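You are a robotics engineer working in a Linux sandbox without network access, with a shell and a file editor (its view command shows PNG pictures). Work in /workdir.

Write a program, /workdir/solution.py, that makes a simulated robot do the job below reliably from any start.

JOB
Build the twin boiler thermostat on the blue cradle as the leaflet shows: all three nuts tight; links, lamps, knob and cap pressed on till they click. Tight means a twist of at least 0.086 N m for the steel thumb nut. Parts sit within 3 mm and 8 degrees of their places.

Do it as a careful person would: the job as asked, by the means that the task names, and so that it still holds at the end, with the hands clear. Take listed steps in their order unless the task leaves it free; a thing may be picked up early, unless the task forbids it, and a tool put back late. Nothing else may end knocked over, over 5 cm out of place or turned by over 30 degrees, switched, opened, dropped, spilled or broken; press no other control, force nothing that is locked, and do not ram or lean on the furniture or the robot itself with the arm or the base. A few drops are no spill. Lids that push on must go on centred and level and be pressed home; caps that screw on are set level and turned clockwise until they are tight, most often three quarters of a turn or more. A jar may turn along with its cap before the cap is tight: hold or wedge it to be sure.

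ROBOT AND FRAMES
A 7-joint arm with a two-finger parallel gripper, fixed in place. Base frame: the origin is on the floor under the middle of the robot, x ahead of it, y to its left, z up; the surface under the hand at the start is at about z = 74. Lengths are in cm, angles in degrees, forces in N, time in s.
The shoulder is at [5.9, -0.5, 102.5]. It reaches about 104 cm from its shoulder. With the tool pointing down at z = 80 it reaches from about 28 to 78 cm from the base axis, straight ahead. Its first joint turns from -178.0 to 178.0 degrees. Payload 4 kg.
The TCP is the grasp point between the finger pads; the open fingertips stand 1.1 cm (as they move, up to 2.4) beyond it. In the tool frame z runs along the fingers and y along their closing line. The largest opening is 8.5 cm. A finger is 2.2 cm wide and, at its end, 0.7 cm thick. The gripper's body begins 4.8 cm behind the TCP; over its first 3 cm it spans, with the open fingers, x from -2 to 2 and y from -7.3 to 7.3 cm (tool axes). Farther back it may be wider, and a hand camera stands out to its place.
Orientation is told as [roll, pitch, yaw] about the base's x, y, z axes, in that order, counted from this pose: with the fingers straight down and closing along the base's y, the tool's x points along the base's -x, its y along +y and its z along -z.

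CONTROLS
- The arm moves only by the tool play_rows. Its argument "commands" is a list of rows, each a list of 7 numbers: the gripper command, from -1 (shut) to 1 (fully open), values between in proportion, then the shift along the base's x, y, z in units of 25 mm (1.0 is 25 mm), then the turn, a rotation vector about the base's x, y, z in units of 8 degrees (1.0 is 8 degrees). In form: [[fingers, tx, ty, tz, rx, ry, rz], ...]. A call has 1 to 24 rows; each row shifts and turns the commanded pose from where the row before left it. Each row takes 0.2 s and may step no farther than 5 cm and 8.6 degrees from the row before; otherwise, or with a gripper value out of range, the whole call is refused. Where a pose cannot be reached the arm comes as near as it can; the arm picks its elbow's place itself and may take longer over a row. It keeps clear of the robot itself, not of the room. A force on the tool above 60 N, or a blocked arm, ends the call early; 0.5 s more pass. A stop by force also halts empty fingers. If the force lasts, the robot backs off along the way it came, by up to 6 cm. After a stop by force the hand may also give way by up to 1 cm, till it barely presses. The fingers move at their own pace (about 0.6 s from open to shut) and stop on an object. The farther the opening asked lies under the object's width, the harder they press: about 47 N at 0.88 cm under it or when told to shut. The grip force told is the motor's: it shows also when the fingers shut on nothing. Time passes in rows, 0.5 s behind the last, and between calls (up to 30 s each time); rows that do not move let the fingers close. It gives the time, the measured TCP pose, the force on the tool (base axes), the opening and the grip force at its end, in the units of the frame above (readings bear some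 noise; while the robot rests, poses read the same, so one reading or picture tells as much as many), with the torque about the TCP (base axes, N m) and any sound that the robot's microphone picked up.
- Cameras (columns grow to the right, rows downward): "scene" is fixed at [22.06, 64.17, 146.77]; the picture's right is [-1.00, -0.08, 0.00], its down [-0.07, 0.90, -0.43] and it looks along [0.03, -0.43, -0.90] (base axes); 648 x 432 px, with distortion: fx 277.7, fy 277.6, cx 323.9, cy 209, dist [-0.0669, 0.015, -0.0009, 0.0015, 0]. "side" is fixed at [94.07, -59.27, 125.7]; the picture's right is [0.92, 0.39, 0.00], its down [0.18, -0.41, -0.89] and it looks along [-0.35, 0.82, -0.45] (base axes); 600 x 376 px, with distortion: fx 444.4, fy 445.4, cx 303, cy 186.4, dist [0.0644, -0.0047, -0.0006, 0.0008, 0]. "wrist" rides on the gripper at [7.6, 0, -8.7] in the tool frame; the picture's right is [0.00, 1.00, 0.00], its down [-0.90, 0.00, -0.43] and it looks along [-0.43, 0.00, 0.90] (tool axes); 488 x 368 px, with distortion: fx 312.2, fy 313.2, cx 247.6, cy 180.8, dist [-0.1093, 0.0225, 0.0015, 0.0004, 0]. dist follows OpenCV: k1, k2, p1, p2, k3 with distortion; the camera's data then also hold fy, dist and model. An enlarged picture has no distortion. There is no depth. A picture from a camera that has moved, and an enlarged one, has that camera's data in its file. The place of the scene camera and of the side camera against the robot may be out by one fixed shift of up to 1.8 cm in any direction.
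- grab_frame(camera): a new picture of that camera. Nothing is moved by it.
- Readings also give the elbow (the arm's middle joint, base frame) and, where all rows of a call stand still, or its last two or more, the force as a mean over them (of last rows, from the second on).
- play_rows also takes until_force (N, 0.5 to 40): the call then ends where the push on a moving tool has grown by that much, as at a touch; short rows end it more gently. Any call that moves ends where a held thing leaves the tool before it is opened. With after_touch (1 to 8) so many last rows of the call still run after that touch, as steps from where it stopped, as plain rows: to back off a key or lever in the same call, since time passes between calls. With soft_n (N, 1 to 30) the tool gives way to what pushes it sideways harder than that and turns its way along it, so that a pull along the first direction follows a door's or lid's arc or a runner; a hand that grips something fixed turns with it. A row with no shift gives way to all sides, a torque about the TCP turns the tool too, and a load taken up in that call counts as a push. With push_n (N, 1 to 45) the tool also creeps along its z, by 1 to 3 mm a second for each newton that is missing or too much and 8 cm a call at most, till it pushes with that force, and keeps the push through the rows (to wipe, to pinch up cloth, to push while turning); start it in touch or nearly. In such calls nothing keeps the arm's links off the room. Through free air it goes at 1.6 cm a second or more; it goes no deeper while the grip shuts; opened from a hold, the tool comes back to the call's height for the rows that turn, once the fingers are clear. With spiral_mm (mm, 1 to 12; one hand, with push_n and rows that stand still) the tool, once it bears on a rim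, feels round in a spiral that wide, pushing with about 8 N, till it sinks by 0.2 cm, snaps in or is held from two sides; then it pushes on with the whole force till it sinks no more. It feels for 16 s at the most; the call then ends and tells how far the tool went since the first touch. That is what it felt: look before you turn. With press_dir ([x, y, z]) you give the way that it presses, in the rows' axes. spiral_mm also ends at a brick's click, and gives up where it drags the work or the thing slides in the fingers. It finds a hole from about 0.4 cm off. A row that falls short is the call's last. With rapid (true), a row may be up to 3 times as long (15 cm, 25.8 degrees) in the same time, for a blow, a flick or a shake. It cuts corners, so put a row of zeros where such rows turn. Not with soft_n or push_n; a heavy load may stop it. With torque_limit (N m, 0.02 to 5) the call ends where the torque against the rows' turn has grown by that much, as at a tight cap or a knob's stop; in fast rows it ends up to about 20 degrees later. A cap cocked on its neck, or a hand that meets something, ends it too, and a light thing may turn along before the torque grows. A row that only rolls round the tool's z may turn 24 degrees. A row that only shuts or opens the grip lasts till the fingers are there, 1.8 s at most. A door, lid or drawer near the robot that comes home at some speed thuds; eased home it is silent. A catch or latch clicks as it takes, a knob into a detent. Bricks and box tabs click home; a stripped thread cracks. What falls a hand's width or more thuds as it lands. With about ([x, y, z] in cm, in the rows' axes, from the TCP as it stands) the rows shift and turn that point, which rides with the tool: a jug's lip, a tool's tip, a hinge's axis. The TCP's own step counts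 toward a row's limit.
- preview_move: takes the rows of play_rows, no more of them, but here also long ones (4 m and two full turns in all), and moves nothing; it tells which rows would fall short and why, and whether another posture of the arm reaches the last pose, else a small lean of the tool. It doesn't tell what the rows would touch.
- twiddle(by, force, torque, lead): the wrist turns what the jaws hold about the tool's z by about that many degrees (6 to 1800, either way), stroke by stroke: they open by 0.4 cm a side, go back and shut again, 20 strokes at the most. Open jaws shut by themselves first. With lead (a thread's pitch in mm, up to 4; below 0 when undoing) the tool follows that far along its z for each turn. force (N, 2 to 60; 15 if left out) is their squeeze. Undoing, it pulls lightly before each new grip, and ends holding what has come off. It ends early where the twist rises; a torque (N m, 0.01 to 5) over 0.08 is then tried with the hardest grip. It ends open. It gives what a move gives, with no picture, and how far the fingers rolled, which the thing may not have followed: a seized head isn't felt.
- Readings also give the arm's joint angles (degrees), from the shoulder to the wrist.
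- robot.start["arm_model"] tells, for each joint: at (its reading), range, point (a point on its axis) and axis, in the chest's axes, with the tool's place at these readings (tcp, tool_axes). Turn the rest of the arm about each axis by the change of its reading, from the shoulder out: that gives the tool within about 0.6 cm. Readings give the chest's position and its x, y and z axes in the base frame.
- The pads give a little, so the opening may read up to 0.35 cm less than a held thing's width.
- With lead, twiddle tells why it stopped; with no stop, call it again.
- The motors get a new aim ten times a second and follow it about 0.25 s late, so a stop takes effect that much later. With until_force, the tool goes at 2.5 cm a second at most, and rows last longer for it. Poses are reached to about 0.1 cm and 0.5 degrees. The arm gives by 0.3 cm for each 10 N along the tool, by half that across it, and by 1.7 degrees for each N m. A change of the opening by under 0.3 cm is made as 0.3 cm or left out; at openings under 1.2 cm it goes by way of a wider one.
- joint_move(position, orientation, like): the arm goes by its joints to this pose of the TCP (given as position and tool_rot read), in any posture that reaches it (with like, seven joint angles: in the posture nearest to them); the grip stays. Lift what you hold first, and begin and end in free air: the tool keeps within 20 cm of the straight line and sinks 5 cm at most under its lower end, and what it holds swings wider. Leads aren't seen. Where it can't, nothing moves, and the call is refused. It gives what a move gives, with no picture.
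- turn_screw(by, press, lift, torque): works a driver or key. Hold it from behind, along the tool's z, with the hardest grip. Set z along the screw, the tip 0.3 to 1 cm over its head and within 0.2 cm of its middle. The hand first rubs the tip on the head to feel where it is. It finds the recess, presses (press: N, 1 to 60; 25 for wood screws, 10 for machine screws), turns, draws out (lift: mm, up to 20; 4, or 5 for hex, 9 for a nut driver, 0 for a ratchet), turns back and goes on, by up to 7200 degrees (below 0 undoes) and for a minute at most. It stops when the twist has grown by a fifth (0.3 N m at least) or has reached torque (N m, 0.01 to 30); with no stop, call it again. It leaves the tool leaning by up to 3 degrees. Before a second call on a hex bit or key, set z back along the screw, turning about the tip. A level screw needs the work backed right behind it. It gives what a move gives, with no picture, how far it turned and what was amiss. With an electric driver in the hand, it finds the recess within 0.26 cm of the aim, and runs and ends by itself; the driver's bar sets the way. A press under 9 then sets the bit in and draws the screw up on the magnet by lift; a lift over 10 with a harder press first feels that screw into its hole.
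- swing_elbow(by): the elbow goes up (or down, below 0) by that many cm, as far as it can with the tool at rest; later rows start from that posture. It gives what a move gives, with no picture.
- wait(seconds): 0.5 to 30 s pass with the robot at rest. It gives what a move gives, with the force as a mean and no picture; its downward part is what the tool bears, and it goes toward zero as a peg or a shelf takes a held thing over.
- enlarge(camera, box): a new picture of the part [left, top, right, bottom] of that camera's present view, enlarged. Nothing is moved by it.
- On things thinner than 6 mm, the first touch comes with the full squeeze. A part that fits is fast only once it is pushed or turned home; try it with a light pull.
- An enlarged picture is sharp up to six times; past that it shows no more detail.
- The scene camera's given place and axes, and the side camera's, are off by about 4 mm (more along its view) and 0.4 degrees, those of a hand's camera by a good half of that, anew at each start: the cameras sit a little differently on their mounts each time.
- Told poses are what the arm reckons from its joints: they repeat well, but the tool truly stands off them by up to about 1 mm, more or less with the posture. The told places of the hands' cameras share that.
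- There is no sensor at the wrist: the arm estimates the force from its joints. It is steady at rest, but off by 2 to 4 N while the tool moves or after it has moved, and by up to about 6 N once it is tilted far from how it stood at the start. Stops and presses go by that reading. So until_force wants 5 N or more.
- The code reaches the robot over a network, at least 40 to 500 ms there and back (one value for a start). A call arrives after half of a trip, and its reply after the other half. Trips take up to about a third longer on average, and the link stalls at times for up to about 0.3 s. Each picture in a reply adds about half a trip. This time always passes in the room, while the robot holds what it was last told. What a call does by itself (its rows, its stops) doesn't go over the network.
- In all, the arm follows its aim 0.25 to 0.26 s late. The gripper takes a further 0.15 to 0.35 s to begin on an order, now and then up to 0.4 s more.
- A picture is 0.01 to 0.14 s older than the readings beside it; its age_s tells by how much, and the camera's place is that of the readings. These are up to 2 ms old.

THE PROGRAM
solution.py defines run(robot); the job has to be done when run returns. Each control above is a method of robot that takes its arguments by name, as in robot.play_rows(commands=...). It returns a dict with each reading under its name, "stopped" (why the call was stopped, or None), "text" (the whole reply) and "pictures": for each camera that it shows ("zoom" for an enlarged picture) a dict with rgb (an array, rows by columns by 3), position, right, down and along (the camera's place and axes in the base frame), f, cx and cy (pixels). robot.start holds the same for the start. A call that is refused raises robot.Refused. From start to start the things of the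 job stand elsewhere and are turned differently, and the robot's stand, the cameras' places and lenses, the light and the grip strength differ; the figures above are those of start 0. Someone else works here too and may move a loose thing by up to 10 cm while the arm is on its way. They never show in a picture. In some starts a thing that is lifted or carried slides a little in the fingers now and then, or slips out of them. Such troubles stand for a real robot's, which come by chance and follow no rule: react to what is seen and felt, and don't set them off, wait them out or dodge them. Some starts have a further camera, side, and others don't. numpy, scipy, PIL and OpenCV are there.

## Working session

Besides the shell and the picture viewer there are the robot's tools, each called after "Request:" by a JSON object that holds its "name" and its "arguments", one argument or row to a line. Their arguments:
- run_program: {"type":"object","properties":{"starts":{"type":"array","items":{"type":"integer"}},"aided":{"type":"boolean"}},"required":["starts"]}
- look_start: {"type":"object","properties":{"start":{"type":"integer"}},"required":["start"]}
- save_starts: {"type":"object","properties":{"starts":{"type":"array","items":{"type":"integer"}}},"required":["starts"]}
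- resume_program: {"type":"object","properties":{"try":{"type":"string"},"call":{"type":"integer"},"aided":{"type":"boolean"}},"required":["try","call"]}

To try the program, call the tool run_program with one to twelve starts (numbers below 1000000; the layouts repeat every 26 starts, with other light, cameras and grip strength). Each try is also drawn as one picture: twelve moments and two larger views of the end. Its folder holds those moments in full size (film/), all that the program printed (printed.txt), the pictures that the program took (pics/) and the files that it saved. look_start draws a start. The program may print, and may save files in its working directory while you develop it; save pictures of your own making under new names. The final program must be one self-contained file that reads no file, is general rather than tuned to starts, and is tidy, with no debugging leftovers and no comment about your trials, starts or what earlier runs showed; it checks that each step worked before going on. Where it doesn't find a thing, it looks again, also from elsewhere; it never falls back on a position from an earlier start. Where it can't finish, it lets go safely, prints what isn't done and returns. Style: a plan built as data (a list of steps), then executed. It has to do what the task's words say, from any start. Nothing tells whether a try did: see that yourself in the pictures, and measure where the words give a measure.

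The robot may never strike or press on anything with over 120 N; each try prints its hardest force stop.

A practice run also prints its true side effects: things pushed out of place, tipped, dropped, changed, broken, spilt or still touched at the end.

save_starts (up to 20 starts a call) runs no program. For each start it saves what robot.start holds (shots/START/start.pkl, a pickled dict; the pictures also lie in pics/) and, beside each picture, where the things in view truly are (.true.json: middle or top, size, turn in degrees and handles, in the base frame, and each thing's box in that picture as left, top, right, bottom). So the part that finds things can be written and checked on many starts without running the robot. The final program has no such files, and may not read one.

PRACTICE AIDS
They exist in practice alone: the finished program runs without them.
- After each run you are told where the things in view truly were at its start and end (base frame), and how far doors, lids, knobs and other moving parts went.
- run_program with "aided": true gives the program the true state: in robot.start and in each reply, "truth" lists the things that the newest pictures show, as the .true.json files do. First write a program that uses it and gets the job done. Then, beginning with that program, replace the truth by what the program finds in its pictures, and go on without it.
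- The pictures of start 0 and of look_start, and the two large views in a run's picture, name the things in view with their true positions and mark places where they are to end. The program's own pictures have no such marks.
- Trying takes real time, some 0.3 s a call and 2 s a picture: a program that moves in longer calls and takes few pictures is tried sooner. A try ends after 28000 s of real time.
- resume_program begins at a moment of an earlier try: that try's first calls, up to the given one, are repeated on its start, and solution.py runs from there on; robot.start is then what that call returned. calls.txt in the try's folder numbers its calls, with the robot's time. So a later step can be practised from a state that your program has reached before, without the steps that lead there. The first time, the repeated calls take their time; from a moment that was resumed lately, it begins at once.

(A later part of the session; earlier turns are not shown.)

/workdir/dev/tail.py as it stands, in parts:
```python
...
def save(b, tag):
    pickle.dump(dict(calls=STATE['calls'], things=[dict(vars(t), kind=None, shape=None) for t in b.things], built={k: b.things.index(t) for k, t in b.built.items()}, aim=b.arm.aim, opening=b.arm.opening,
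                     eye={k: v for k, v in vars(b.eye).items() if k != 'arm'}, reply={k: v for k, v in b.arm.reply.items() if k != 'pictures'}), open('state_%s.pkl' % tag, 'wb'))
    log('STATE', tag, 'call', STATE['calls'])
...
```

View /workdir/v.png

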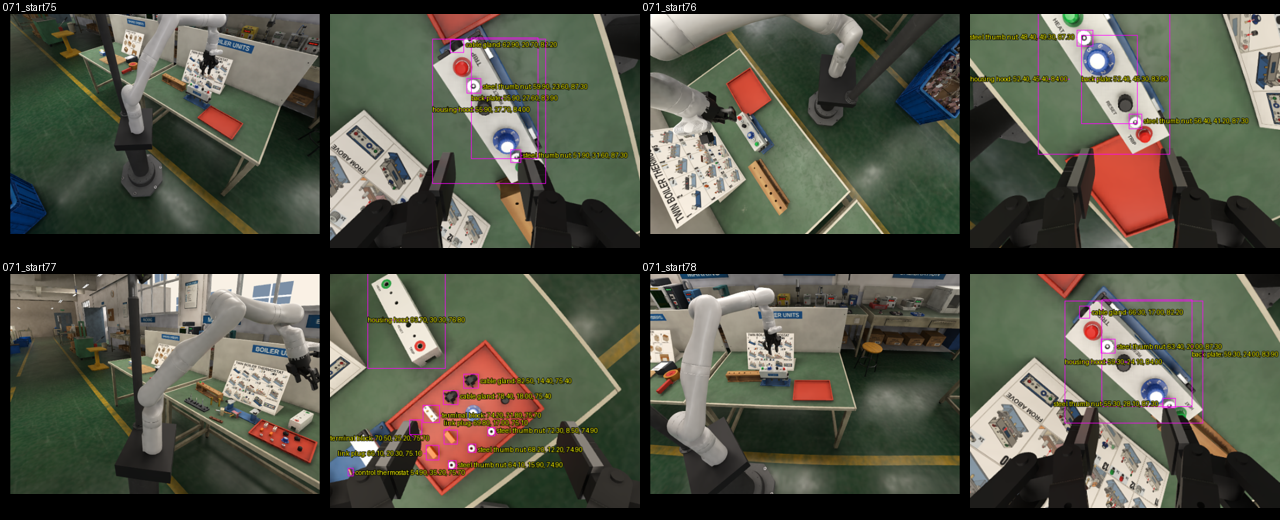

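Request:
{"name": "run_program", "arguments": {
  "starts": [77,79,80,81]
}}

```text
start 77: the program ran to its end; ended at 1719 s after 756 calls; force stops 0; side effects: none; picture: runs/077_start77/film.png
truly, at the start (base frame, cm): back plate middle [29.3, 46.9, 77.7], turned 135.0 degrees; brass immersion sleeve middle [46.2, 47.6, 77.0], turned -70.0 degrees; brass immersion sleeve middle [40.6, 49.1, 77.0], turned -33.0 degrees; control thermostat middle [54.9, 35.2, 75.7], turned 6.0 degrees; safety limiter middle [47.0, 36.3, 76.1], turned 74.0 degrees; clamp bar middle [41.4, 29.3, 74.4], turned 145.0 degrees; terminal block middle [70.5, 25.2, 75.7], turned -42.0 degrees; cable gland middle [78.4, 18.0, 75.4], turned -42.0 degrees; terminal block middle [74.2, 21.8, 75.7], turned -42.0 degrees; cable gland middle [82.5, 14.4, 75.4], turned -42.0 degrees; housing hood middle [93.7, 30.3, 76.8], turned -141.0 degrees; link plug middle [66.1, 20.3, 75.1], turned -42.0 degrees; link plug middle [69.8, 17.0, 75.1], turned -42.0 degrees; steel thumb nut middle [64.1, 15.9, 74.9], turned -42.0 degrees; steel thumb nut middle [68.2, 12.2, 74.9], turned -42.0 degrees; steel thumb nut middle [72.3, 8.5, 74.9], turned -42.0 degrees
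truly, at the end (base frame, cm): back plate middle [59.4, 38.2, 83.9], turned -45.0 degrees; brass immersion sleeve middle [57.5, 40.3, 79.0], turned 14.0 degrees; brass immersion sleeve middle [61.5, 36.2, 79.0], turned 15.0 degrees; control thermostat middle [57.4, 40.4, 82.6], turned -45.0 degrees; safety limiter middle [61.6, 36.2, 82.5], turned -45.0 degrees; clamp bar middle [59.5, 38.3, 85.1], turned 135.0 degrees; terminal block middle [54.1, 43.5, 82.5], turned 135.0 degrees; cable gland middle [52.4, 45.2, 82.2], turned 135.0 degrees; terminal block middle [64.7, 32.9, 82.5], turned -45.0 degrees; cable gland middle [66.4, 31.2, 82.2], turned -46.0 degrees; housing hood middle [59.4, 38.3, 84.0], turned -45.0 degrees; link plug middle [54.1, 43.5, 83.8], turned -46.0 degrees; link plug middle [64.7, 32.9, 83.8], turned -45.0 degrees; steel thumb nut middle [59.4, 38.2, 86.0], turned -82.0 degrees; steel thumb nut middle [55.4, 42.3, 87.3], turned 157.0 degrees; steel thumb nut middle [63.4, 34.2, 87.3], turned -54.0 degrees
back plate: the plate does not go into its place
right gland: the fingers did not close on the gland as they should

start 79: the program ran to its end; ended at 1472 s after 745 calls; force stops 0; side effects: none; picture: runs/077_start79/film.png
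truly, at the start (base frame, cm): back plate middle [40.5, 29.9, 77.7], turned 116.0 degrees; brass immersion sleeve middle [35.2, 61.2, 77.0], turned -157.0 degrees; brass immersion sleeve middle [28.7, 65.9, 77.0], turned -48.0 degrees; control thermostat middle [37.8, 43.8, 75.7], turned 122.0 degrees; safety limiter middle [41.2, 17.9, 76.1], turned 39.0 degrees; clamp bar middle [29.0, 54.8, 74.4], turned 139.0 degrees; terminal block middle [67.7, 8.6, 75.7], turned -42.0 degrees; cable gland middle [75.7, 1.4, 75.4], turned -42.0 degrees; terminal block middle [71.4, 5.2, 75.7], turned -42.0 degrees; cable gland middle [79.7, -2.3, 75.4], turned -42.0 degrees; housing hood middle [85.4, 20.3, 76.8], turned 57.0 degrees; link plug middle [63.4, 3.7, 75.1], turned -42.0 degrees; link plug middle [67.1, 0.4, 75.1], turned -42.0 degrees; steel thumb nut middle [61.3, -0.8, 74.9], turned -42.0 degrees; steel thumb nut middle [65.4, -4.4, 74.9], turned -42.0 degrees; steel thumb nut middle [69.5, -8.1, 74.9], turned -42.0 degrees
truly, at the end (base frame, cm): back plate middle [55.8, 27.6, 83.9], turned 135.0 degrees; brass immersion sleeve middle [53.8, 29.7, 79.0], turned -105.0 degrees; brass immersion sleeve middle [58.0, 25.6, 79.0], turned 14.0 degrees; control thermostat middle [53.9, 29.7, 82.6], turned -45.0 degrees; safety limiter middle [58.0, 25.6, 82.5], turned -45.0 degrees; clamp bar middle [55.9, 27.6, 85.1], turned 135.0 degrees; terminal block middle [50.5, 32.9, 82.5], turned 135.0 degrees; cable gland middle [48.8, 34.6, 82.2], turned 135.0 degrees; terminal block middle [61.1, 22.3, 82.5], turned -45.0 degrees; cable gland middle [62.8, 20.6, 82.2], turned -45.0 degrees; housing hood middle [55.9, 27.6, 84.0], turned -45.0 degrees; link plug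 middle [50.5, 32.9, 83.8], turned -45.0 degrees; link plug middle [61.1, 22.3, 83.8], turned -45.0 degrees; steel thumb nut middle [55.8, 27.6, 86.0], turned -54.0 degrees; steel thumb nut middle [51.8, 31.6, 87.3], turned -98.0 degrees; steel thumb nut middle [59.8, 23.5, 87.3], turned -54.0 degrees
knob: the knob slipped out of the fingers

start 80: the program ran to its end; ended at 1570 s after 675 calls; force stops 0; side effects: none; picture: runs/077_start80/film.png
truly, at the start (base frame, cm): back plate middle [18.1, 42.8, 77.7], turned -3.0 degrees; brass immersion sleeve middle [7.2, 71.6, 77.0], turned 71.0 degrees; brass immersion sleeve middle [33.6, 20.7, 77.0], turned -66.0 degrees; control thermostat middle [46.4, 40.2, 75.7], turned 80.0 degrees; safety limiter middle [44.5, 48.3, 76.1], turned -164.0 degrees; clamp bar middle [4.2, 53.8, 74.4], turned 149.0 degrees; terminal block middle [51.7, 20.4, 75.7], turned -45.0 degrees; cable gland middle [59.2, 12.9, 75.4], turned -45.0 degrees; terminal block middle [55.2, 16.9, 75.7], turned -45.0 degrees; cable gland middle [63.1, 9.0, 75.4], turned -45.0 degrees; housing hood middle [65.5, 21.0, 76.8], turned -45.0 degrees; link plug middle [47.1, 15.8, 75.1], turned -45.0 degrees; link plug middle [50.6, 12.3, 75.1], turned -45.0 degrees; steel thumb nut middle [44.8, 11.4, 74.9], turned -45.0 degrees; steel thumb nut middle [48.7, 7.6, 74.9], turned -45.0 degrees; steel thumb nut middle [52.6, 3.7, 74.9], turned -45.0 degrees
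truly, at the end (base frame, cm): back plate middle [41.7, 34.7, 83.9], turned -45.0 degrees; brass immersion sleeve middle [43.9, 32.6, 79.0], turned 76.0 degrees; brass immersion sleeve middle [39.8, 36.8, 79.0], turned 15.0 degrees; control thermostat middle [39.8, 36.8, 82.6], turned -45.0 degrees; safety limiter middle [43.9, 32.7, 82.5], turned -45.0 degrees; clamp bar middle [41.8, 34.6, 85.1], turned 135.0 degrees; terminal block middle [36.5, 40.0, 82.5], turned 135.0 degrees; cable gland middle [34.8, 41.7, 82.2], turned 135.0 degrees; terminal block middle [47.1, 29.3, 82.5], turned 135.0 degrees; cable gland middle [48.8, 27.6, 82.2], turned -45.0 degrees; housing hood middle [41.8, 34.6, 84.0], turned -45.0 degrees; link plug middle [36.5, 40.0, 83.8], turned -45.0 degrees; link plug middle [47.1, 29.3, 83.8], turned -45.0 degrees; steel thumb nut middle [41.7, 34.7, 86.0], turned 103.0 degrees; steel thumb nut middle [37.7, 38.7, 87.3], turned 126.0 degrees; steel thumb nut middle [45.8, 30.6, 87.3], turned 76.0 degrees

start 81: the program ran to its end; ended at 1804 s after 794 calls; force stops 0; side effects: none; picture: runs/077_start81/film.png
truly, at the start (base frame, cm): back plate middle [12.0, 56.0, 77.7], turned -52.0 degrees; brass immersion sleeve middle [45.1, 36.8, 77.8], turned -58.0 degrees; brass immersion sleeve middle [34.4, 36.8, 77.0], turned -177.0 degrees; control thermostat middle [57.2, 47.4, 76.1], turned 46.0 degrees; safety limiter middle [52.6, 48.3, 75.7], turned 143.0 degrees; clamp bar middle [45.9, 52.2, 74.4], turned 83.0 degrees; terminal block middle [54.4, 23.9, 75.7], turned -50.0 degrees; cable gland middle [61.3, 15.7, 75.4], turned -50.0 degrees; terminal block middle [57.6, 20.0, 75.7], turned -50.0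 degrees; cable gland middle [64.8, 11.4, 75.4], turned -50.0 degrees; housing hood middle [81.9, 26.7, 76.8], turned 27.0 degrees; link plug middle [49.4, 19.7, 75.1], turned -50.0 degrees; link plug middle [52.6, 15.9, 75.1], turned -50.0 degrees; steel thumb nut middle [46.8, 15.6, 74.9], turned -50.0 degrees; steel thumb nut middle [50.3, 11.3, 74.9], turned -50.0 degrees; steel thumb nut middle [53.8, 7.1, 74.9], turned -50.0 degrees
truly, at the end (base frame, cm): back plate middle [45.2, 38.2, 83.9], turned -45.0 degrees; brass immersion sleeve middle [47.3, 36.3, 79.0], turned 75.0 degrees; brass immersion sleeve middle [43.3, 40.4, 79.0], turned -105.0 degrees; control thermostat middle [43.3, 40.4, 82.6], turned 135.0 degrees; safety limiter middle [47.4, 36.3, 82.5], turned -45.0 degrees; clamp bar middle [45.3, 38.3, 85.1], turned -45.0 degrees; terminal block middle [39.9, 43.6, 82.5], turned 135.0 degrees; cable gland middle [38.2, 45.3, 82.2], turned 135.0 degrees; terminal block middle [50.5, 33.0, 82.5], turned -45.0 degrees; cable gland middle [52.2, 31.3, 82.2], turned -45.0 degrees; housing hood middle [45.2, 38.3, 84.0], turned -45.0 degrees; link plug middle [39.9, 43.6, 83.8], turned -45.0 degrees; link plug middle [50.5, 33.0, 83.8], turned -45.0 degrees; steel thumb nut middle [45.2, 38.2, 86.0], turned 103.0 degrees; steel thumb nut middle [41.2, 42.3, 87.3], turned 99.0 degrees; steel thumb nut middle [49.3, 34.2, 87.3], turned -54.0 degrees
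safety limiter: the limiter slipped out of the fingers
clamp bar: the bar slipped out of the fingers
```

```bash
cd /workdir; cmp solution.py dev/solution_072.py; cat ends.py; python3 - <<'E'
import glob,cv2,numpy as np
rows=[]
for r in sorted(glob.glob('/workdir/runs/077_start*')):
    z=sorted(glob.glob(r+'/pics/*_zoom.png'),key=lambda f:int(f.split('/')[-1].split('_')[0]))
    print(r,len(z),sorted(glob.glob(r+'/film/*'))[-3:])
E
python3 ends.py 077
```

```text
import sys,glob
from PIL import Image, ImageDraw
fs=sorted(f for r in sys.argv[1:] for f in glob.glob(f'runs/{r}*/film.png'))
W=Image.new('RGB',(640*2,260*((len(fs)+1)//2)))
for i,f in enumerate(fs):
    d=f.rsplit('/',1)[0]; last=Image.open(sorted(glob.glob(d+'/film/*.png'))[-1]).convert('RGB')
    a=last.resize((330,220)); b=Image.open(f).crop((695,600,1225,1000)).resize((310,234))
    x,y=640*(i%2),260*(i//2); W.paste(a,(x,y+14)); W.paste(b,(x+330,y+14)); ImageDraw.Draw(W).text((x+3,y+1),d[5:])
W.save('v.png')
/workdir/runs/077_start77 127 ['/workdir/runs/077_start77/film/09_1319s.png', '/workdir/runs/077_start77/film/10_1547s.png', '/workdir/runs/077_start77/film/11_1719s.png']
/workdir/runs/077_start79 136 ['/workdir/runs/077_start79/film/09_1105s.png', '/workdir/runs/077_start79/film/10_1296s.png', '/workdir/runs/077_start79/film/11_1472s.png']
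/workdir/runs/077_start80 123 ['/workdir/runs/077_start80/film/09_1196s.png', '/workdir/runs/077_start80/film/10_1403s.png', '/workdir/runs/077_start80/film/11_1570s.png']
/workdir/runs/077_start81 147 ['/workdir/runs/077_start81/film/09_1306s.png', '/workdir/runs/077_start81/film/10_1536s.png', '/workdir/runs/077_start81/film/11_1804s.png']
```

View /workdir/v.png

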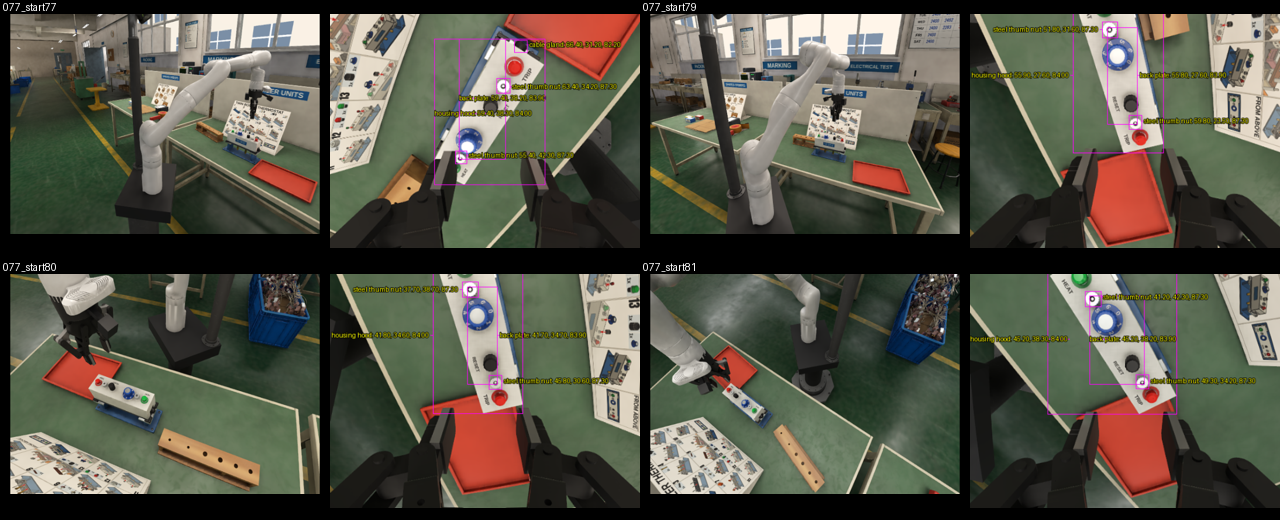

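Request:
{"name": "run_program", "arguments": {
  "starts": [82,83,84,85,86,87,88,89]
}}

```text
start 82: the program ran to its end; ended at 1501 s after 758 calls; force stops 0; side effects: none; picture: runs/078_start82/film.png
truly, at the start (base frame, cm): back plate middle [24.5, 53.8, 77.7], turned -49.0 degrees; brass immersion sleeve middle [64.3, 51.2, 77.0], turned 117.0 degrees; brass immersion sleeve middle [49.5, 48.1, 77.8], turned 33.0 degrees; control thermostat middle [18.0, 72.2, 75.7], turned -22.0 degrees; safety limiter middle [42.5, 43.4, 76.1], turned -79.0 degrees; clamp bar middle [26.2, 65.8, 74.4], turned -72.0 degrees; terminal block middle [65.1, 29.2, 75.7], turned -45.0 degrees; cable gland middle [72.8, 21.7, 75.4], turned -45.0 degrees; terminal block middle [68.7, 25.7, 75.7], turned -45.0 degrees; cable gland middle [76.7, 17.8, 75.4], turned -45.0 degrees; housing hood middle [74.3, 37.1, 76.8], turned 146.0 degrees; link plug middle [60.6, 24.6, 75.1], turned -45.0 degrees; link plug middle [64.1, 21.0, 75.1], turned -45.0 degrees; steel thumb nut middle [58.3, 20.2, 74.9], turned -45.0 degrees; steel thumb nut middle [62.3, 16.3, 74.9], turned -45.0 degrees; steel thumb nut middle [66.2, 12.4, 74.9], turned -45.0 degrees
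truly, at the end (base frame, cm): back plate middle [52.3, 45.2, 83.9], turned -45.0 degrees; brass immersion sleeve middle [50.3, 47.4, 79.0], turned 14.0 degrees; brass immersion sleeve middle [54.4, 43.3, 79.0], turned -105.0 degrees; control thermostat middle [50.3, 47.4, 82.6], turned 135.0 degrees; safety limiter middle [54.5, 43.3, 82.5], turned -45.0 degrees; clamp bar middle [52.3, 45.3, 85.1], turned -45.0 degrees; terminal block middle [47.0, 50.6, 82.5], turned 135.0 degrees; cable gland middle [45.3, 52.3, 82.2], turned 135.0 degrees; terminal block middle [57.6, 39.9, 82.5], turned 135.0 degrees; cable gland middle [59.3, 38.3, 82.2], turned -45.0 degrees; housing hood middle [52.4, 45.3, 84.0], turned -45.0 degrees; link plug middle [47.0, 50.6, 83.8], turned -45.0 degrees; link plug middle [57.6, 39.9, 83.8], turned -46.0 degrees; steel thumb nut middle [52.3, 45.2, 86.0], turned 102.0 degrees; steel thumb nut middle [48.3, 49.3, 87.3], turned 133.0 degrees; steel thumb nut middle [56.3, 41.2, 87.3], turned -131.0 degrees
control thermostat: the fingers did not close on the control as they should

start 83: the program ran to its end; ended at 1811 s after 830 calls; force stops 0; side effects: none; picture: runs/078_start83/film.png
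truly, at the start (base frame, cm): back plate middle [17.1, 59.4, 77.7], turned -44.0 degrees; brass immersion sleeve middle [34.5, 69.7, 75.1], turned -51.0 degrees; brass immersion sleeve middle [23.6, 63.4, 77.0], turned -90.0 degrees; control thermostat middle [36.6, 43.3, 76.1], turned -85.0 degrees; safety limiter middle [49.2, 79.0, 75.7], turned -86.0 degrees; clamp bar middle [32.7, 81.8, 74.4], turned -174.0 degrees; terminal block middle [62.9, 24.0, 75.7], turned -36.0 degrees; cable gland middle [71.6, 17.6, 75.4], turned -36.0 degrees; terminal block middle [67.0, 21.0, 75.7], turned -36.0 degrees; cable gland middle [76.0, 14.4, 75.4], turned -36.0 degrees; housing hood middle [56.1, 49.4, 76.8], turned 118.0 degrees; link plug middle [59.1, 18.8, 75.1], turned -36.0 degrees; link plug middle [63.1, 15.8, 75.1], turned -36.0 degrees; steel thumb nut middle [57.5, 14.1, 74.9], turned -36.0 degrees; steel thumb nut middle [61.9, 10.8, 74.9], turned -36.0 degrees; steel thumb nut middle [66.4, 7.6, 74.9], turned -36.0 degrees
truly, at the end (base frame, cm): back plate middle [48.8, 41.7, 83.9], turned -45.0 degrees; brass immersion sleeve middle [46.8, 43.8, 79.0], turned 73.0 degrees; brass immersion sleeve middle [50.8, 39.7, 79.0], turned -50.0 degrees; control thermostat middle [46.7, 43.9, 82.6], turned -45.0 degrees; safety limiter middle [50.8, 39.7, 82.5], turned 134.0 degrees; clamp bar middle [48.7, 41.8, 85.1], turned -45.0 degrees; terminal block middle [43.5, 47.1, 82.5], turned -45.0 degrees; cable gland middle [41.8, 48.8, 82.2], turned 135.0 degrees; terminal block middle [54.0, 36.4, 82.5], turned 135.0 degrees; cable gland middle [55.7, 34.7, 82.2], turned -45.0 degrees; housing hood middle [48.8, 41.8, 84.0], turned -45.0 degrees; link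 plug middle [43.5, 47.1, 83.8], turned -44.0 degrees; link plug middle [54.0, 36.4, 83.8], turned -45.0 degrees; steel thumb nut middle [48.8, 41.7, 86.0], turned 25.0 degrees; steel thumb nut middle [44.8, 45.8, 87.3], turned 87.0 degrees; steel thumb nut middle [52.8, 37.7, 87.3], turned -54.0 degrees
knob: the knob slipped out of the fingers

start 84: the program ran to its end; ended at 1526 s after 684 calls; force stops 0; side effects: none; picture: runs/078_start84/film.png
truly, at the start (base frame, cm): back plate middle [24.0, 37.5, 77.7], turned 154.0 degrees; brass immersion sleeve middle [37.7, 22.7, 77.0], turned 114.0 degrees; brass immersion sleeve middle [16.7, 53.7, 77.0], turned -160.0 degrees; control thermostat middle [59.5, 33.4, 75.7], turned -88.0 degrees; safety limiter middle [28.5, 21.6, 76.1], turned 8.0 degrees; clamp bar middle [37.0, 63.9, 74.4], turned -103.0 degrees; terminal block middle [65.1, 4.8, 75.7], turned -51.0 degrees; cable gland middle [71.9, -3.5, 75.4], turned -51.0 degrees; terminal block middle [68.3, 0.9, 75.7], turned -51.0 degrees; cable gland middle [75.4, -7.7, 75.4], turned -51.0 degrees; housing hood middle [85.7, 10.3, 76.8], turned -154.0 degrees; link plug middle [60.1, 0.7, 75.1], turned -51.0 degrees; link plug middle [63.3, -3.2, 75.1], turned -51.0 degrees; steel thumb nut middle [57.4, -3.4, 74.9], turned -51.0 degrees; steel thumb nut middle [60.9, -7.7, 74.9], turned -51.0 degrees; steel thumb nut middle [64.4, -12.0, 74.9], turned -51.0 degrees
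truly, at the end (base frame, cm): back plate middle [52.3, 24.0, 83.9], turned 135.0 degrees; brass immersion sleeve middle [50.3, 26.1, 79.0], turned -165.0 degrees; brass immersion sleeve middle [54.4, 22.0, 79.0], turned -106.0 degrees; control thermostat middle [50.3, 26.2, 82.6], turned 135.0 degrees; safety limiter middle [54.4, 22.0, 82.5], turned 135.0 degrees; clamp bar middle [52.3, 24.1, 85.1], turned -45.0 degrees; terminal block middle [47.0, 29.3, 82.5], turned -45.0 degrees; cable gland middle [45.3, 31.0, 82.2], turned 135.0 degrees; terminal block middle [57.5, 18.7, 82.5], turned -45.0 degrees; cable gland middle [59.2, 17.0, 82.2], turned -45.0 degrees; housing hood middle [52.4, 24.0, 84.0], turned -45.0 degrees; link plug middle [47.0, 29.3, 83.8], turned -46.0 degrees; link plug middle [57.5, 18.7, 83.8], turned -46.0 degrees; steel thumb nut middle [52.3, 24.0, 86.0], turned -82.0 degrees; steel thumb nut middle [48.3, 28.1, 87.3], turned -53.0 degrees; steel thumb nut middle [56.3, 20.0, 87.3], turned -102.0 degrees

start 85: the program ran to its end; ended at 1400 s after 705 calls; force stops 0; side effects: none; picture: runs/078_start85/film.png
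truly, at the start (base frame, cm): back plate middle [20.1, 56.7, 77.7], turned 30.0 degrees; brass immersion sleeve middle [52.2, 57.6, 77.0], turned 104.0 degrees; brass immersion sleeve middle [39.0, 37.1, 77.0], turned 62.0 degrees; control thermostat middle [22.3, 51.2, 76.1], turned 43.0 degrees; safety limiter middle [55.7, 37.2, 76.5], turned 53.0 degrees; clamp bar middle [57.6, 52.5, 74.4], turned 146.0 degrees; terminal block middle [61.9, 22.6, 75.7], turned -47.0 degrees; cable gland middle [69.1, 14.8, 75.4], turned -47.0 degrees; terminal block middle [65.3, 19.0, 75.7], turned -47.0 degrees; cable gland middle [72.9, 10.7, 75.4], turned -47.0 degrees; housing hood middle [75.0, 31.7, 76.8], turned -18.0 degrees; link plug middle [57.1, 18.2, 75.1], turned -47.0 degrees; link plug middle [60.5, 14.5, 75.1], turned -47.0 degrees; steel thumb nut middle [54.7, 13.9, 74.9], turned -47.0 degrees; steel thumb nut middle [58.4, 9.9, 74.9], turned -47.0 degrees; steel thumb nut middle [62.1, 5.8, 74.9], turned -47.0 degrees
truly, at the end (base frame, cm): back plate middle [52.3, 38.2, 83.9], turned -45.0 degrees; brass immersion sleeve middle [54.4, 36.2, 79.0], turned 14.0 degrees; brass immersion sleeve middle [50.3, 40.4, 79.0], turned 135.0 degrees; control thermostat middle [50.3, 40.4, 82.6], turned -45.0 degrees; safety limiter middle [54.4, 36.3, 82.5], turned -45.0 degrees; clamp bar middle [52.3, 38.3, 85.1], turned -45.0 degrees; terminal block middle [47.0, 43.6, 82.5], turned 135.0 degrees; cable gland middle [45.3, 45.3, 82.2], turned 135.0 degrees; terminal block middle [57.6, 32.9, 82.5], turned 135.0 degrees; cable gland middle [59.3, 31.2, 82.2], turned -45.0 degrees; housing hood middle [52.3, 38.3, 84.0], turned -45.0 degrees; link plug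 middle [47.0, 43.6, 83.8], turned -45.0 degrees; link plug middle [57.6, 32.9, 83.8], turned -45.0 degrees; steel thumb nut middle [52.3, 38.2, 86.0], turned -81.0 degrees; steel thumb nut middle [48.3, 42.2, 87.3], turned -116.0 degrees; steel thumb nut middle [56.3, 34.2, 87.3], turned -111.0 degrees

start 86: the program ran to its end; ended at 1619 s after 803 calls; force stops 0; side effects: none; picture: runs/078_start86/film.png
truly, at the start (base frame, cm): back plate middle [30.5, 48.9, 77.7], turned 158.0 degrees; brass immersion sleeve middle [56.2, 55.0, 77.0], turned 39.0 degrees; brass immersion sleeve middle [48.7, 72.8, 77.0], turned -30.0 degrees; control thermostat middle [42.8, 55.3, 80.7], turned 179.0 degrees; safety limiter middle [52.7, 33.0, 76.1], turned -123.0 degrees; clamp bar middle [18.8, 64.2, 74.4], turned -74.0 degrees; terminal block middle [69.6, 29.5, 75.7], turned -59.0 degrees; cable gland middle [75.2, 20.3, 75.4], turned -59.0 degrees; terminal block middle [72.2, 25.2, 75.7], turned -59.0 degrees; cable gland middle [78.0, 15.6, 75.4], turned -59.0 degrees; housing hood middle [75.9, 39.2, 76.8], turned 139.0 degrees; link plug middle [64.1, 26.1, 75.1], turned -59.0 degrees; link plug middle [66.7, 21.8, 75.1], turned -59.0 degrees; steel thumb nut middle [60.8, 22.4, 74.9], turned -59.0 degrees; steel thumb nut middle [63.7, 17.7, 74.9], turned -59.0 degrees; steel thumb nut middle [66.5, 13.0, 74.9], turned -59.0 degrees
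truly, at the end (base frame, cm): back plate middle [52.3, 45.2, 83.9], turned 135.0 degrees; brass immersion sleeve middle [50.3, 47.3, 79.0], turned -45.0 degrees; brass immersion sleeve middle [54.4, 43.2, 79.0], turned -165.0 degrees; control thermostat middle [50.3, 47.4, 82.6], turned 135.0 degrees; safety limiter middle [54.4, 43.2, 82.5], turned -46.0 degrees; clamp bar middle [52.3, 45.3, 85.1], turned -45.0 degrees; terminal block middle [47.0, 50.6, 82.5], turned 135.0 degrees; cable gland middle [45.3, 52.3, 82.2], turned 135.0 degrees; terminal block middle [57.6, 40.0, 82.5], turned -45.0 degrees; cable gland middle [59.2, 38.2, 82.2], turned -45.0 degrees; housing hood middle [52.2, 45.3, 84.0], turned -45.0 degrees; link plug middle [47.0, 50.6, 83.8], turned -44.0 degrees; link plug middle [57.6, 40.0, 83.8], turned -45.0 degrees; steel thumb nut middle [52.3, 45.2, 86.0], turned -81.0 degrees; steel thumb nut middle [48.3, 49.3, 87.3], turned -9.0 degrees; steel thumb nut middle [56.3, 41.2, 87.3], turned -99.0 degrees
right sleeve: the sleeve does not go into its place
right sleeve: the sleeve does not go into its place
right sleeve: the sleeve does not go into its place
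right sleeve: the sleeve does not go into its place

start 87: the program ran to its end; ended at 1886 s after 816 calls; force stops 0; side effects: none; picture: runs/078_start87/film.png
truly, at the start (base frame, cm): back plate middle [29.3, 40.0, 77.7], turned 144.0 degrees; brass immersion sleeve middle [41.5, 41.0, 77.0], turned 149.0 degrees; brass immersion sleeve middle [68.7, 39.3, 74.7], turned 159.0 degrees; control thermostat middle [61.8, 31.3, 76.9], turned 0.0 degrees; safety limiter middle [21.3, 70.4, 75.7], turned 16.0 degrees; clamp bar middle [31.4, 52.5, 74.4], turned 161.0 degrees; terminal block middle [70.2, 14.0, 75.7], turned -51.0 degrees; cable gland middle [77.0, 5.7, 75.4], turned -51.0 degrees; terminal block middle [73.4, 10.2, 75.7], turned -51.0 degrees; cable gland middle [80.4, 1.5, 75.4], turned -51.0 degrees; housing hood middle [88.6, 17.5, 76.8], turned 140.0 degrees; link plug middle [65.2, 9.9, 75.1], turned -51.0 degrees; link plug middle [68.3, 6.1, 75.1], turned -51.0 degrees; steel thumb nut middle [62.5, 5.8, 74.9], turned -51.0 degrees; steel thumb nut middle [65.9, 1.5, 74.9], turned -51.0 degrees; steel thumb nut middle [69.4, -2.7, 74.9], turned -51.0 degrees
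truly, at the end (base frame, cm): back plate middle [59.4, 31.1, 83.9], turned 135.0 degrees; brass immersion sleeve middle [61.5, 29.1, 79.0], turned -162.0 degrees; brass immersion sleeve middle [57.4, 33.2, 79.0], turned -165.0 degrees; control thermostat middle [57.4, 33.2, 82.6], turned -45.0 degrees; safety limiter middle [61.5, 29.1, 82.5], turned 135.0 degrees; clamp bar middle [59.4, 31.2, 85.1], turned 135.0 degrees; terminal block middle [54.1, 36.5, 82.5], turned -45.0 degrees; cable gland middle [52.4, 38.2, 82.2], turned 135.0 degrees; terminal block middle [64.7, 25.8, 82.5], turned -45.0 degrees; cable gland middle [66.4, 24.1, 82.2], turned -45.0 degrees; housing hood middle [59.4, 31.2, 84.0], turned -45.0 degrees; link plug middle [54.1, 36.5, 83.8], turned -45.0 degrees; link plug middle [64.7, 25.8, 83.8], turned -45.0 degrees; steel thumb nut middle [59.4, 31.1, 86.0], turned -81.0 degrees; steel thumb nut middle [55.4, 35.1, 87.3], turned 176.0 degrees; steel thumb nut middle [63.4, 27.0, 87.3], turned -54.0 degrees

start 88: the program ran to its end; ended at 2461 s after 1363 calls; force stops 0; side effects: tw gland1 on the floor; picture: runs/078_start88/film.png
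truly, at the start (base frame, cm): back plate middle [29.8, 31.1, 77.7], turned -161.0 degrees; brass immersion sleeve middle [38.5, 19.1, 77.0], turned 121.0 degrees; brass immersion sleeve middle [49.7, 23.9, 77.8], turned -8.0 degrees; control thermostat middle [56.3, 53.6, 75.7], turned 51.0 degrees; safety limiter middle [23.9, 64.0, 76.1], turned 20.0 degrees; clamp bar middle [57.0, 33.2, 74.4], turned 80.0 degrees; terminal block middle [61.0, 8.5, 75.7], turned -41.0 degrees; cable gland middle [69.1, 1.5, 75.4], turned -41.0 degrees; terminal block middle [64.8, 5.3, 75.7], turned -41.0 degrees; cable gland middle [73.2, -2.1, 75.4], turned -41.0 degrees; housing hood middle [84.7, 5.3, 76.8], turned -58.0 degrees; link plug middle [56.7, 3.6, 75.1], turned -41.0 degrees; link plug middle [60.5, 0.4, 75.1], turned -41.0 degrees; steel thumb nut middle [54.8, -0.9, 74.9], turned -41.0 degrees; steel thumb nut middle [58.9, -4.5, 74.9], turned -41.0 degrees; steel thumb nut middle [63.0, -8.1, 74.9], turned -41.0 degrees
truly, at the end (base frame, cm): back plate middle [52.3, 24.0, 83.9], turned 135.0 degrees; brass immersion sleeve middle [50.3, 26.1, 79.0], turned -165.0 degrees; brass immersion sleeve middle [54.4, 22.0, 79.0], turned 135.0 degrees; control thermostat middle [56.3, 53.7, 75.7], turned 29.0 degrees; safety limiter middle [23.9, 64.0, 76.1], turned 20.0 degrees; clamp bar middle [57.0, 33.2, 74.4], turned 80.0 degrees; terminal block middle [61.0, 8.5, 75.7], turned -41.0 degrees; cable gland middle [78.4, 53.1, 75.3], turned -154.0 degrees; terminal block middle [64.8, 5.3, 75.7], turned -41.0 degrees; cable gland middle [68.0, -47.1, 1.0], turned 92.0 degrees; housing hood middle [84.7, 5.3, 76.8], turned -58.0 degrees; link plug middle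 [56.7, 3.6, 75.1], turned -41.0 degrees; link plug middle [60.5, 0.4, 75.1], turned -41.0 degrees; steel thumb nut middle [54.8, -0.9, 74.9], turned -41.0 degrees; steel thumb nut middle [58.9, -4.5, 74.9], turned -41.0 degrees; steel thumb nut middle [63.0, -8.1, 74.9], turned -41.0 degrees
leeve: the sleeve slipped out of the fingers
right sleeve: the sleeve slipped out of the fingers
left gland: the gland slipped out of the fingers
the gland is not where it was
the gland is not where it was
the gland is not where it was
left gland: the gland slipped out of the fingers
the gland is not where it was
the gland is not where it was
the gland is not where it was
left gland: the gland is not to be seen
the gland is not where it was
the gland is not where it was
the gland is not where it was
the gland is not where it was
the gland is not where it was
the gland is not where it was
left gland: the gland is not to be seen
the gland is not where it was
the gland is not where it was
the gland is not where it was
the gland is not where it was
left gland: the gland is not to be seen
the gland is not where it was
the gland is not where it was
the gland is not where it was
the gland is not where it was
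the gland is not where it was
the gland is not where it was
left gland: the gland is not to be seen
the gland is not where it was
the gland is not where it was
the gland is not where it was
the gland is not where it was
the gland is not where it was
the gland is not where it was
left gland: the gland is not to be seen
the gland is not where it was
the gland is not where it was
the gland is not where it was
the gland is not where it was
the gland is not where it was
the gland is not where it was
left gland: the gland is not to be seen
the gland is not where it was
the gland is not where it was
the gland is not where it was
the gland is not where it was
the gland is not where it was
the gland is not where it was
left gland: the gland is not to be seen
the gland is not where it was
the gland is not where it was
the gland is not where it was
the gland is not where it was
the gland is not where it was
the gland is not where it was
left gland: the gland is not to be seen
the gland is not where it was
the gland is not where it was
the gland is not where it was
the gland is not where it was
the gland is not where it was
left gland: the gland is not to be seen
the gland is not where it was
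the gland is not where it was
the gland is not where it was
the gland is not where it was
the gland is not where it was
left gland: the gland is not to be seen
Not done: left gland, right gland, left terminal block, right terminal block, left link, right link, control thermostat, safety limiter, clamp bar, middle nut, hood, left nut, right nut, green lamp, red lamp, knob, reset cap

start 89: the program ran to its end; ended at 1711 s after 767 calls; force stops 0; side effects: none; picture: runs/078_start89/film.png
truly, at the start (base frame, cm): back plate middle [29.4, 30.6, 77.7], turned -48.0 degrees; brass immersion sleeve middle [40.2, 22.2, 77.0], turned 28.0 degrees; brass immersion sleeve middle [56.6, 23.7, 77.8], turned -3.0 degrees; control thermostat middle [38.5, 73.5, 75.7], turned -121.0 degrees; safety limiter middle [55.3, 40.2, 76.1], turned 78.0 degrees; clamp bar middle [46.6, 24.4, 74.4], turned 134.0 degrees; terminal block middle [65.4, 12.5, 75.7], turned -44.0 degrees; cable gland middle [73.1, 5.0, 75.4], turned -44.0 degrees; terminal block middle [69.0, 9.0, 75.7], turned -44.0 degrees; cable gland middle [77.1, 1.2, 75.4], turned -44.0 degrees; housing hood middle [69.0, 27.1, 76.8], turned 123.0 degrees; link plug middle [60.9, 7.8, 75.1], turned -44.0 degrees; link plug middle [64.5, 4.3, 75.1], turned -44.0 degrees; steel thumb nut middle [58.7, 3.4, 74.9], turned -44.0 degrees; steel thumb nut middle [62.7, -0.5, 74.9], turned -44.0 degrees; steel thumb nut middle [66.6, -4.3, 74.9], turned -44.0 degrees
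truly, at the end (base frame, cm): back plate middle [55.8, 27.6, 83.9], turned -45.0 degrees; brass immersion sleeve middle [53.8, 29.7, 79.0], turned 75.0 degrees; brass immersion sleeve middle [57.9, 25.6, 79.0], turned 133.0 degrees; control thermostat middle [53.8, 29.7, 82.6], turned -45.0 degrees; safety limiter middle [57.9, 25.6, 82.5], turned 135.0 degrees; clamp bar middle [55.9, 27.6, 85.1], turned 135.0 degrees; terminal block middle [50.5, 33.0, 82.5], turned 135.0 degrees; cable gland middle [48.8, 34.7, 82.2], turned 135.0 degrees; terminal block middle [61.1, 22.3, 82.5], turned 135.0 degrees; cable gland middle [62.8, 20.6, 82.2], turned -45.0 degrees; housing hood middle [55.8, 27.7, 84.0], turned -45.0 degrees; link plug middle [50.5, 33.0, 83.8], turned -45.0 degrees; link plug middle [61.1, 22.3, 83.8], turned -45.0 degrees; steel thumb nut middle [55.8, 27.6, 86.0], turned -164.0 degrees; steel thumb nut middle [51.8, 31.6, 87.3], turned -55.0 degrees; steel thumb nut middle [59.8, 23.5, 87.3], turned -55.0 degrees
```

```bash
cd /workdir; cmp solution.py dev/solution_072.py; python3 - <<'E'
import glob
from PIL import Image, ImageDraw
runs=[r for r in sorted(glob.glob('runs/07[78]_start*')) if not r.endswith('88')]
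W=Image.new('RGB',(4*2*250,3*330))
W=Image.new('RGB',(1950,4*270))
for i,r in enumerate(runs):
    z=sorted(glob.glob(r+'/pics/*_zoom.png'),key=lambda f:int(f.split('/')[-1].split('_')[0]))
    a=Image.open(r+'/film.png').convert('RGB').crop((695,600,1225,1000)).resize((340,256))
    b=Image.open(z[-1]).convert('RGB').resize((300,226))
    x,y=650*(i%3),270*(i//3); W.paste(a,(x,y+14)); W.paste(b,(x+342,y+14)); ImageDraw.Draw(W).text((x+3,y+1),r[5:])
W.save('v.png')
E
head -5 runs/078_start88/printed.txt; for r in runs/07[78]_start*; do echo $r $(grep -c slipped $r/printed.txt) $(grep -c "Not done" $r/printed.txt); done
```

```text
right sleeve: the sleeve slipped out of the fingers
right sleeve: the sleeve slipped out of the fingers
left gland: the gland slipped out of the fingers
the gland is not where it was
the gland is not where it was
runs/077_start77 0 0
runs/077_start79 1 0
runs/077_start80 0 0
runs/077_start81 2 0
runs/078_start82 0 0
runs/078_start83 1 0
runs/078_start84 0 0
runs/078_start85 0 0
runs/078_start86 0 0
runs/078_start87 0 0
runs/078_start88 4 1
runs/078_start89 0 0
```

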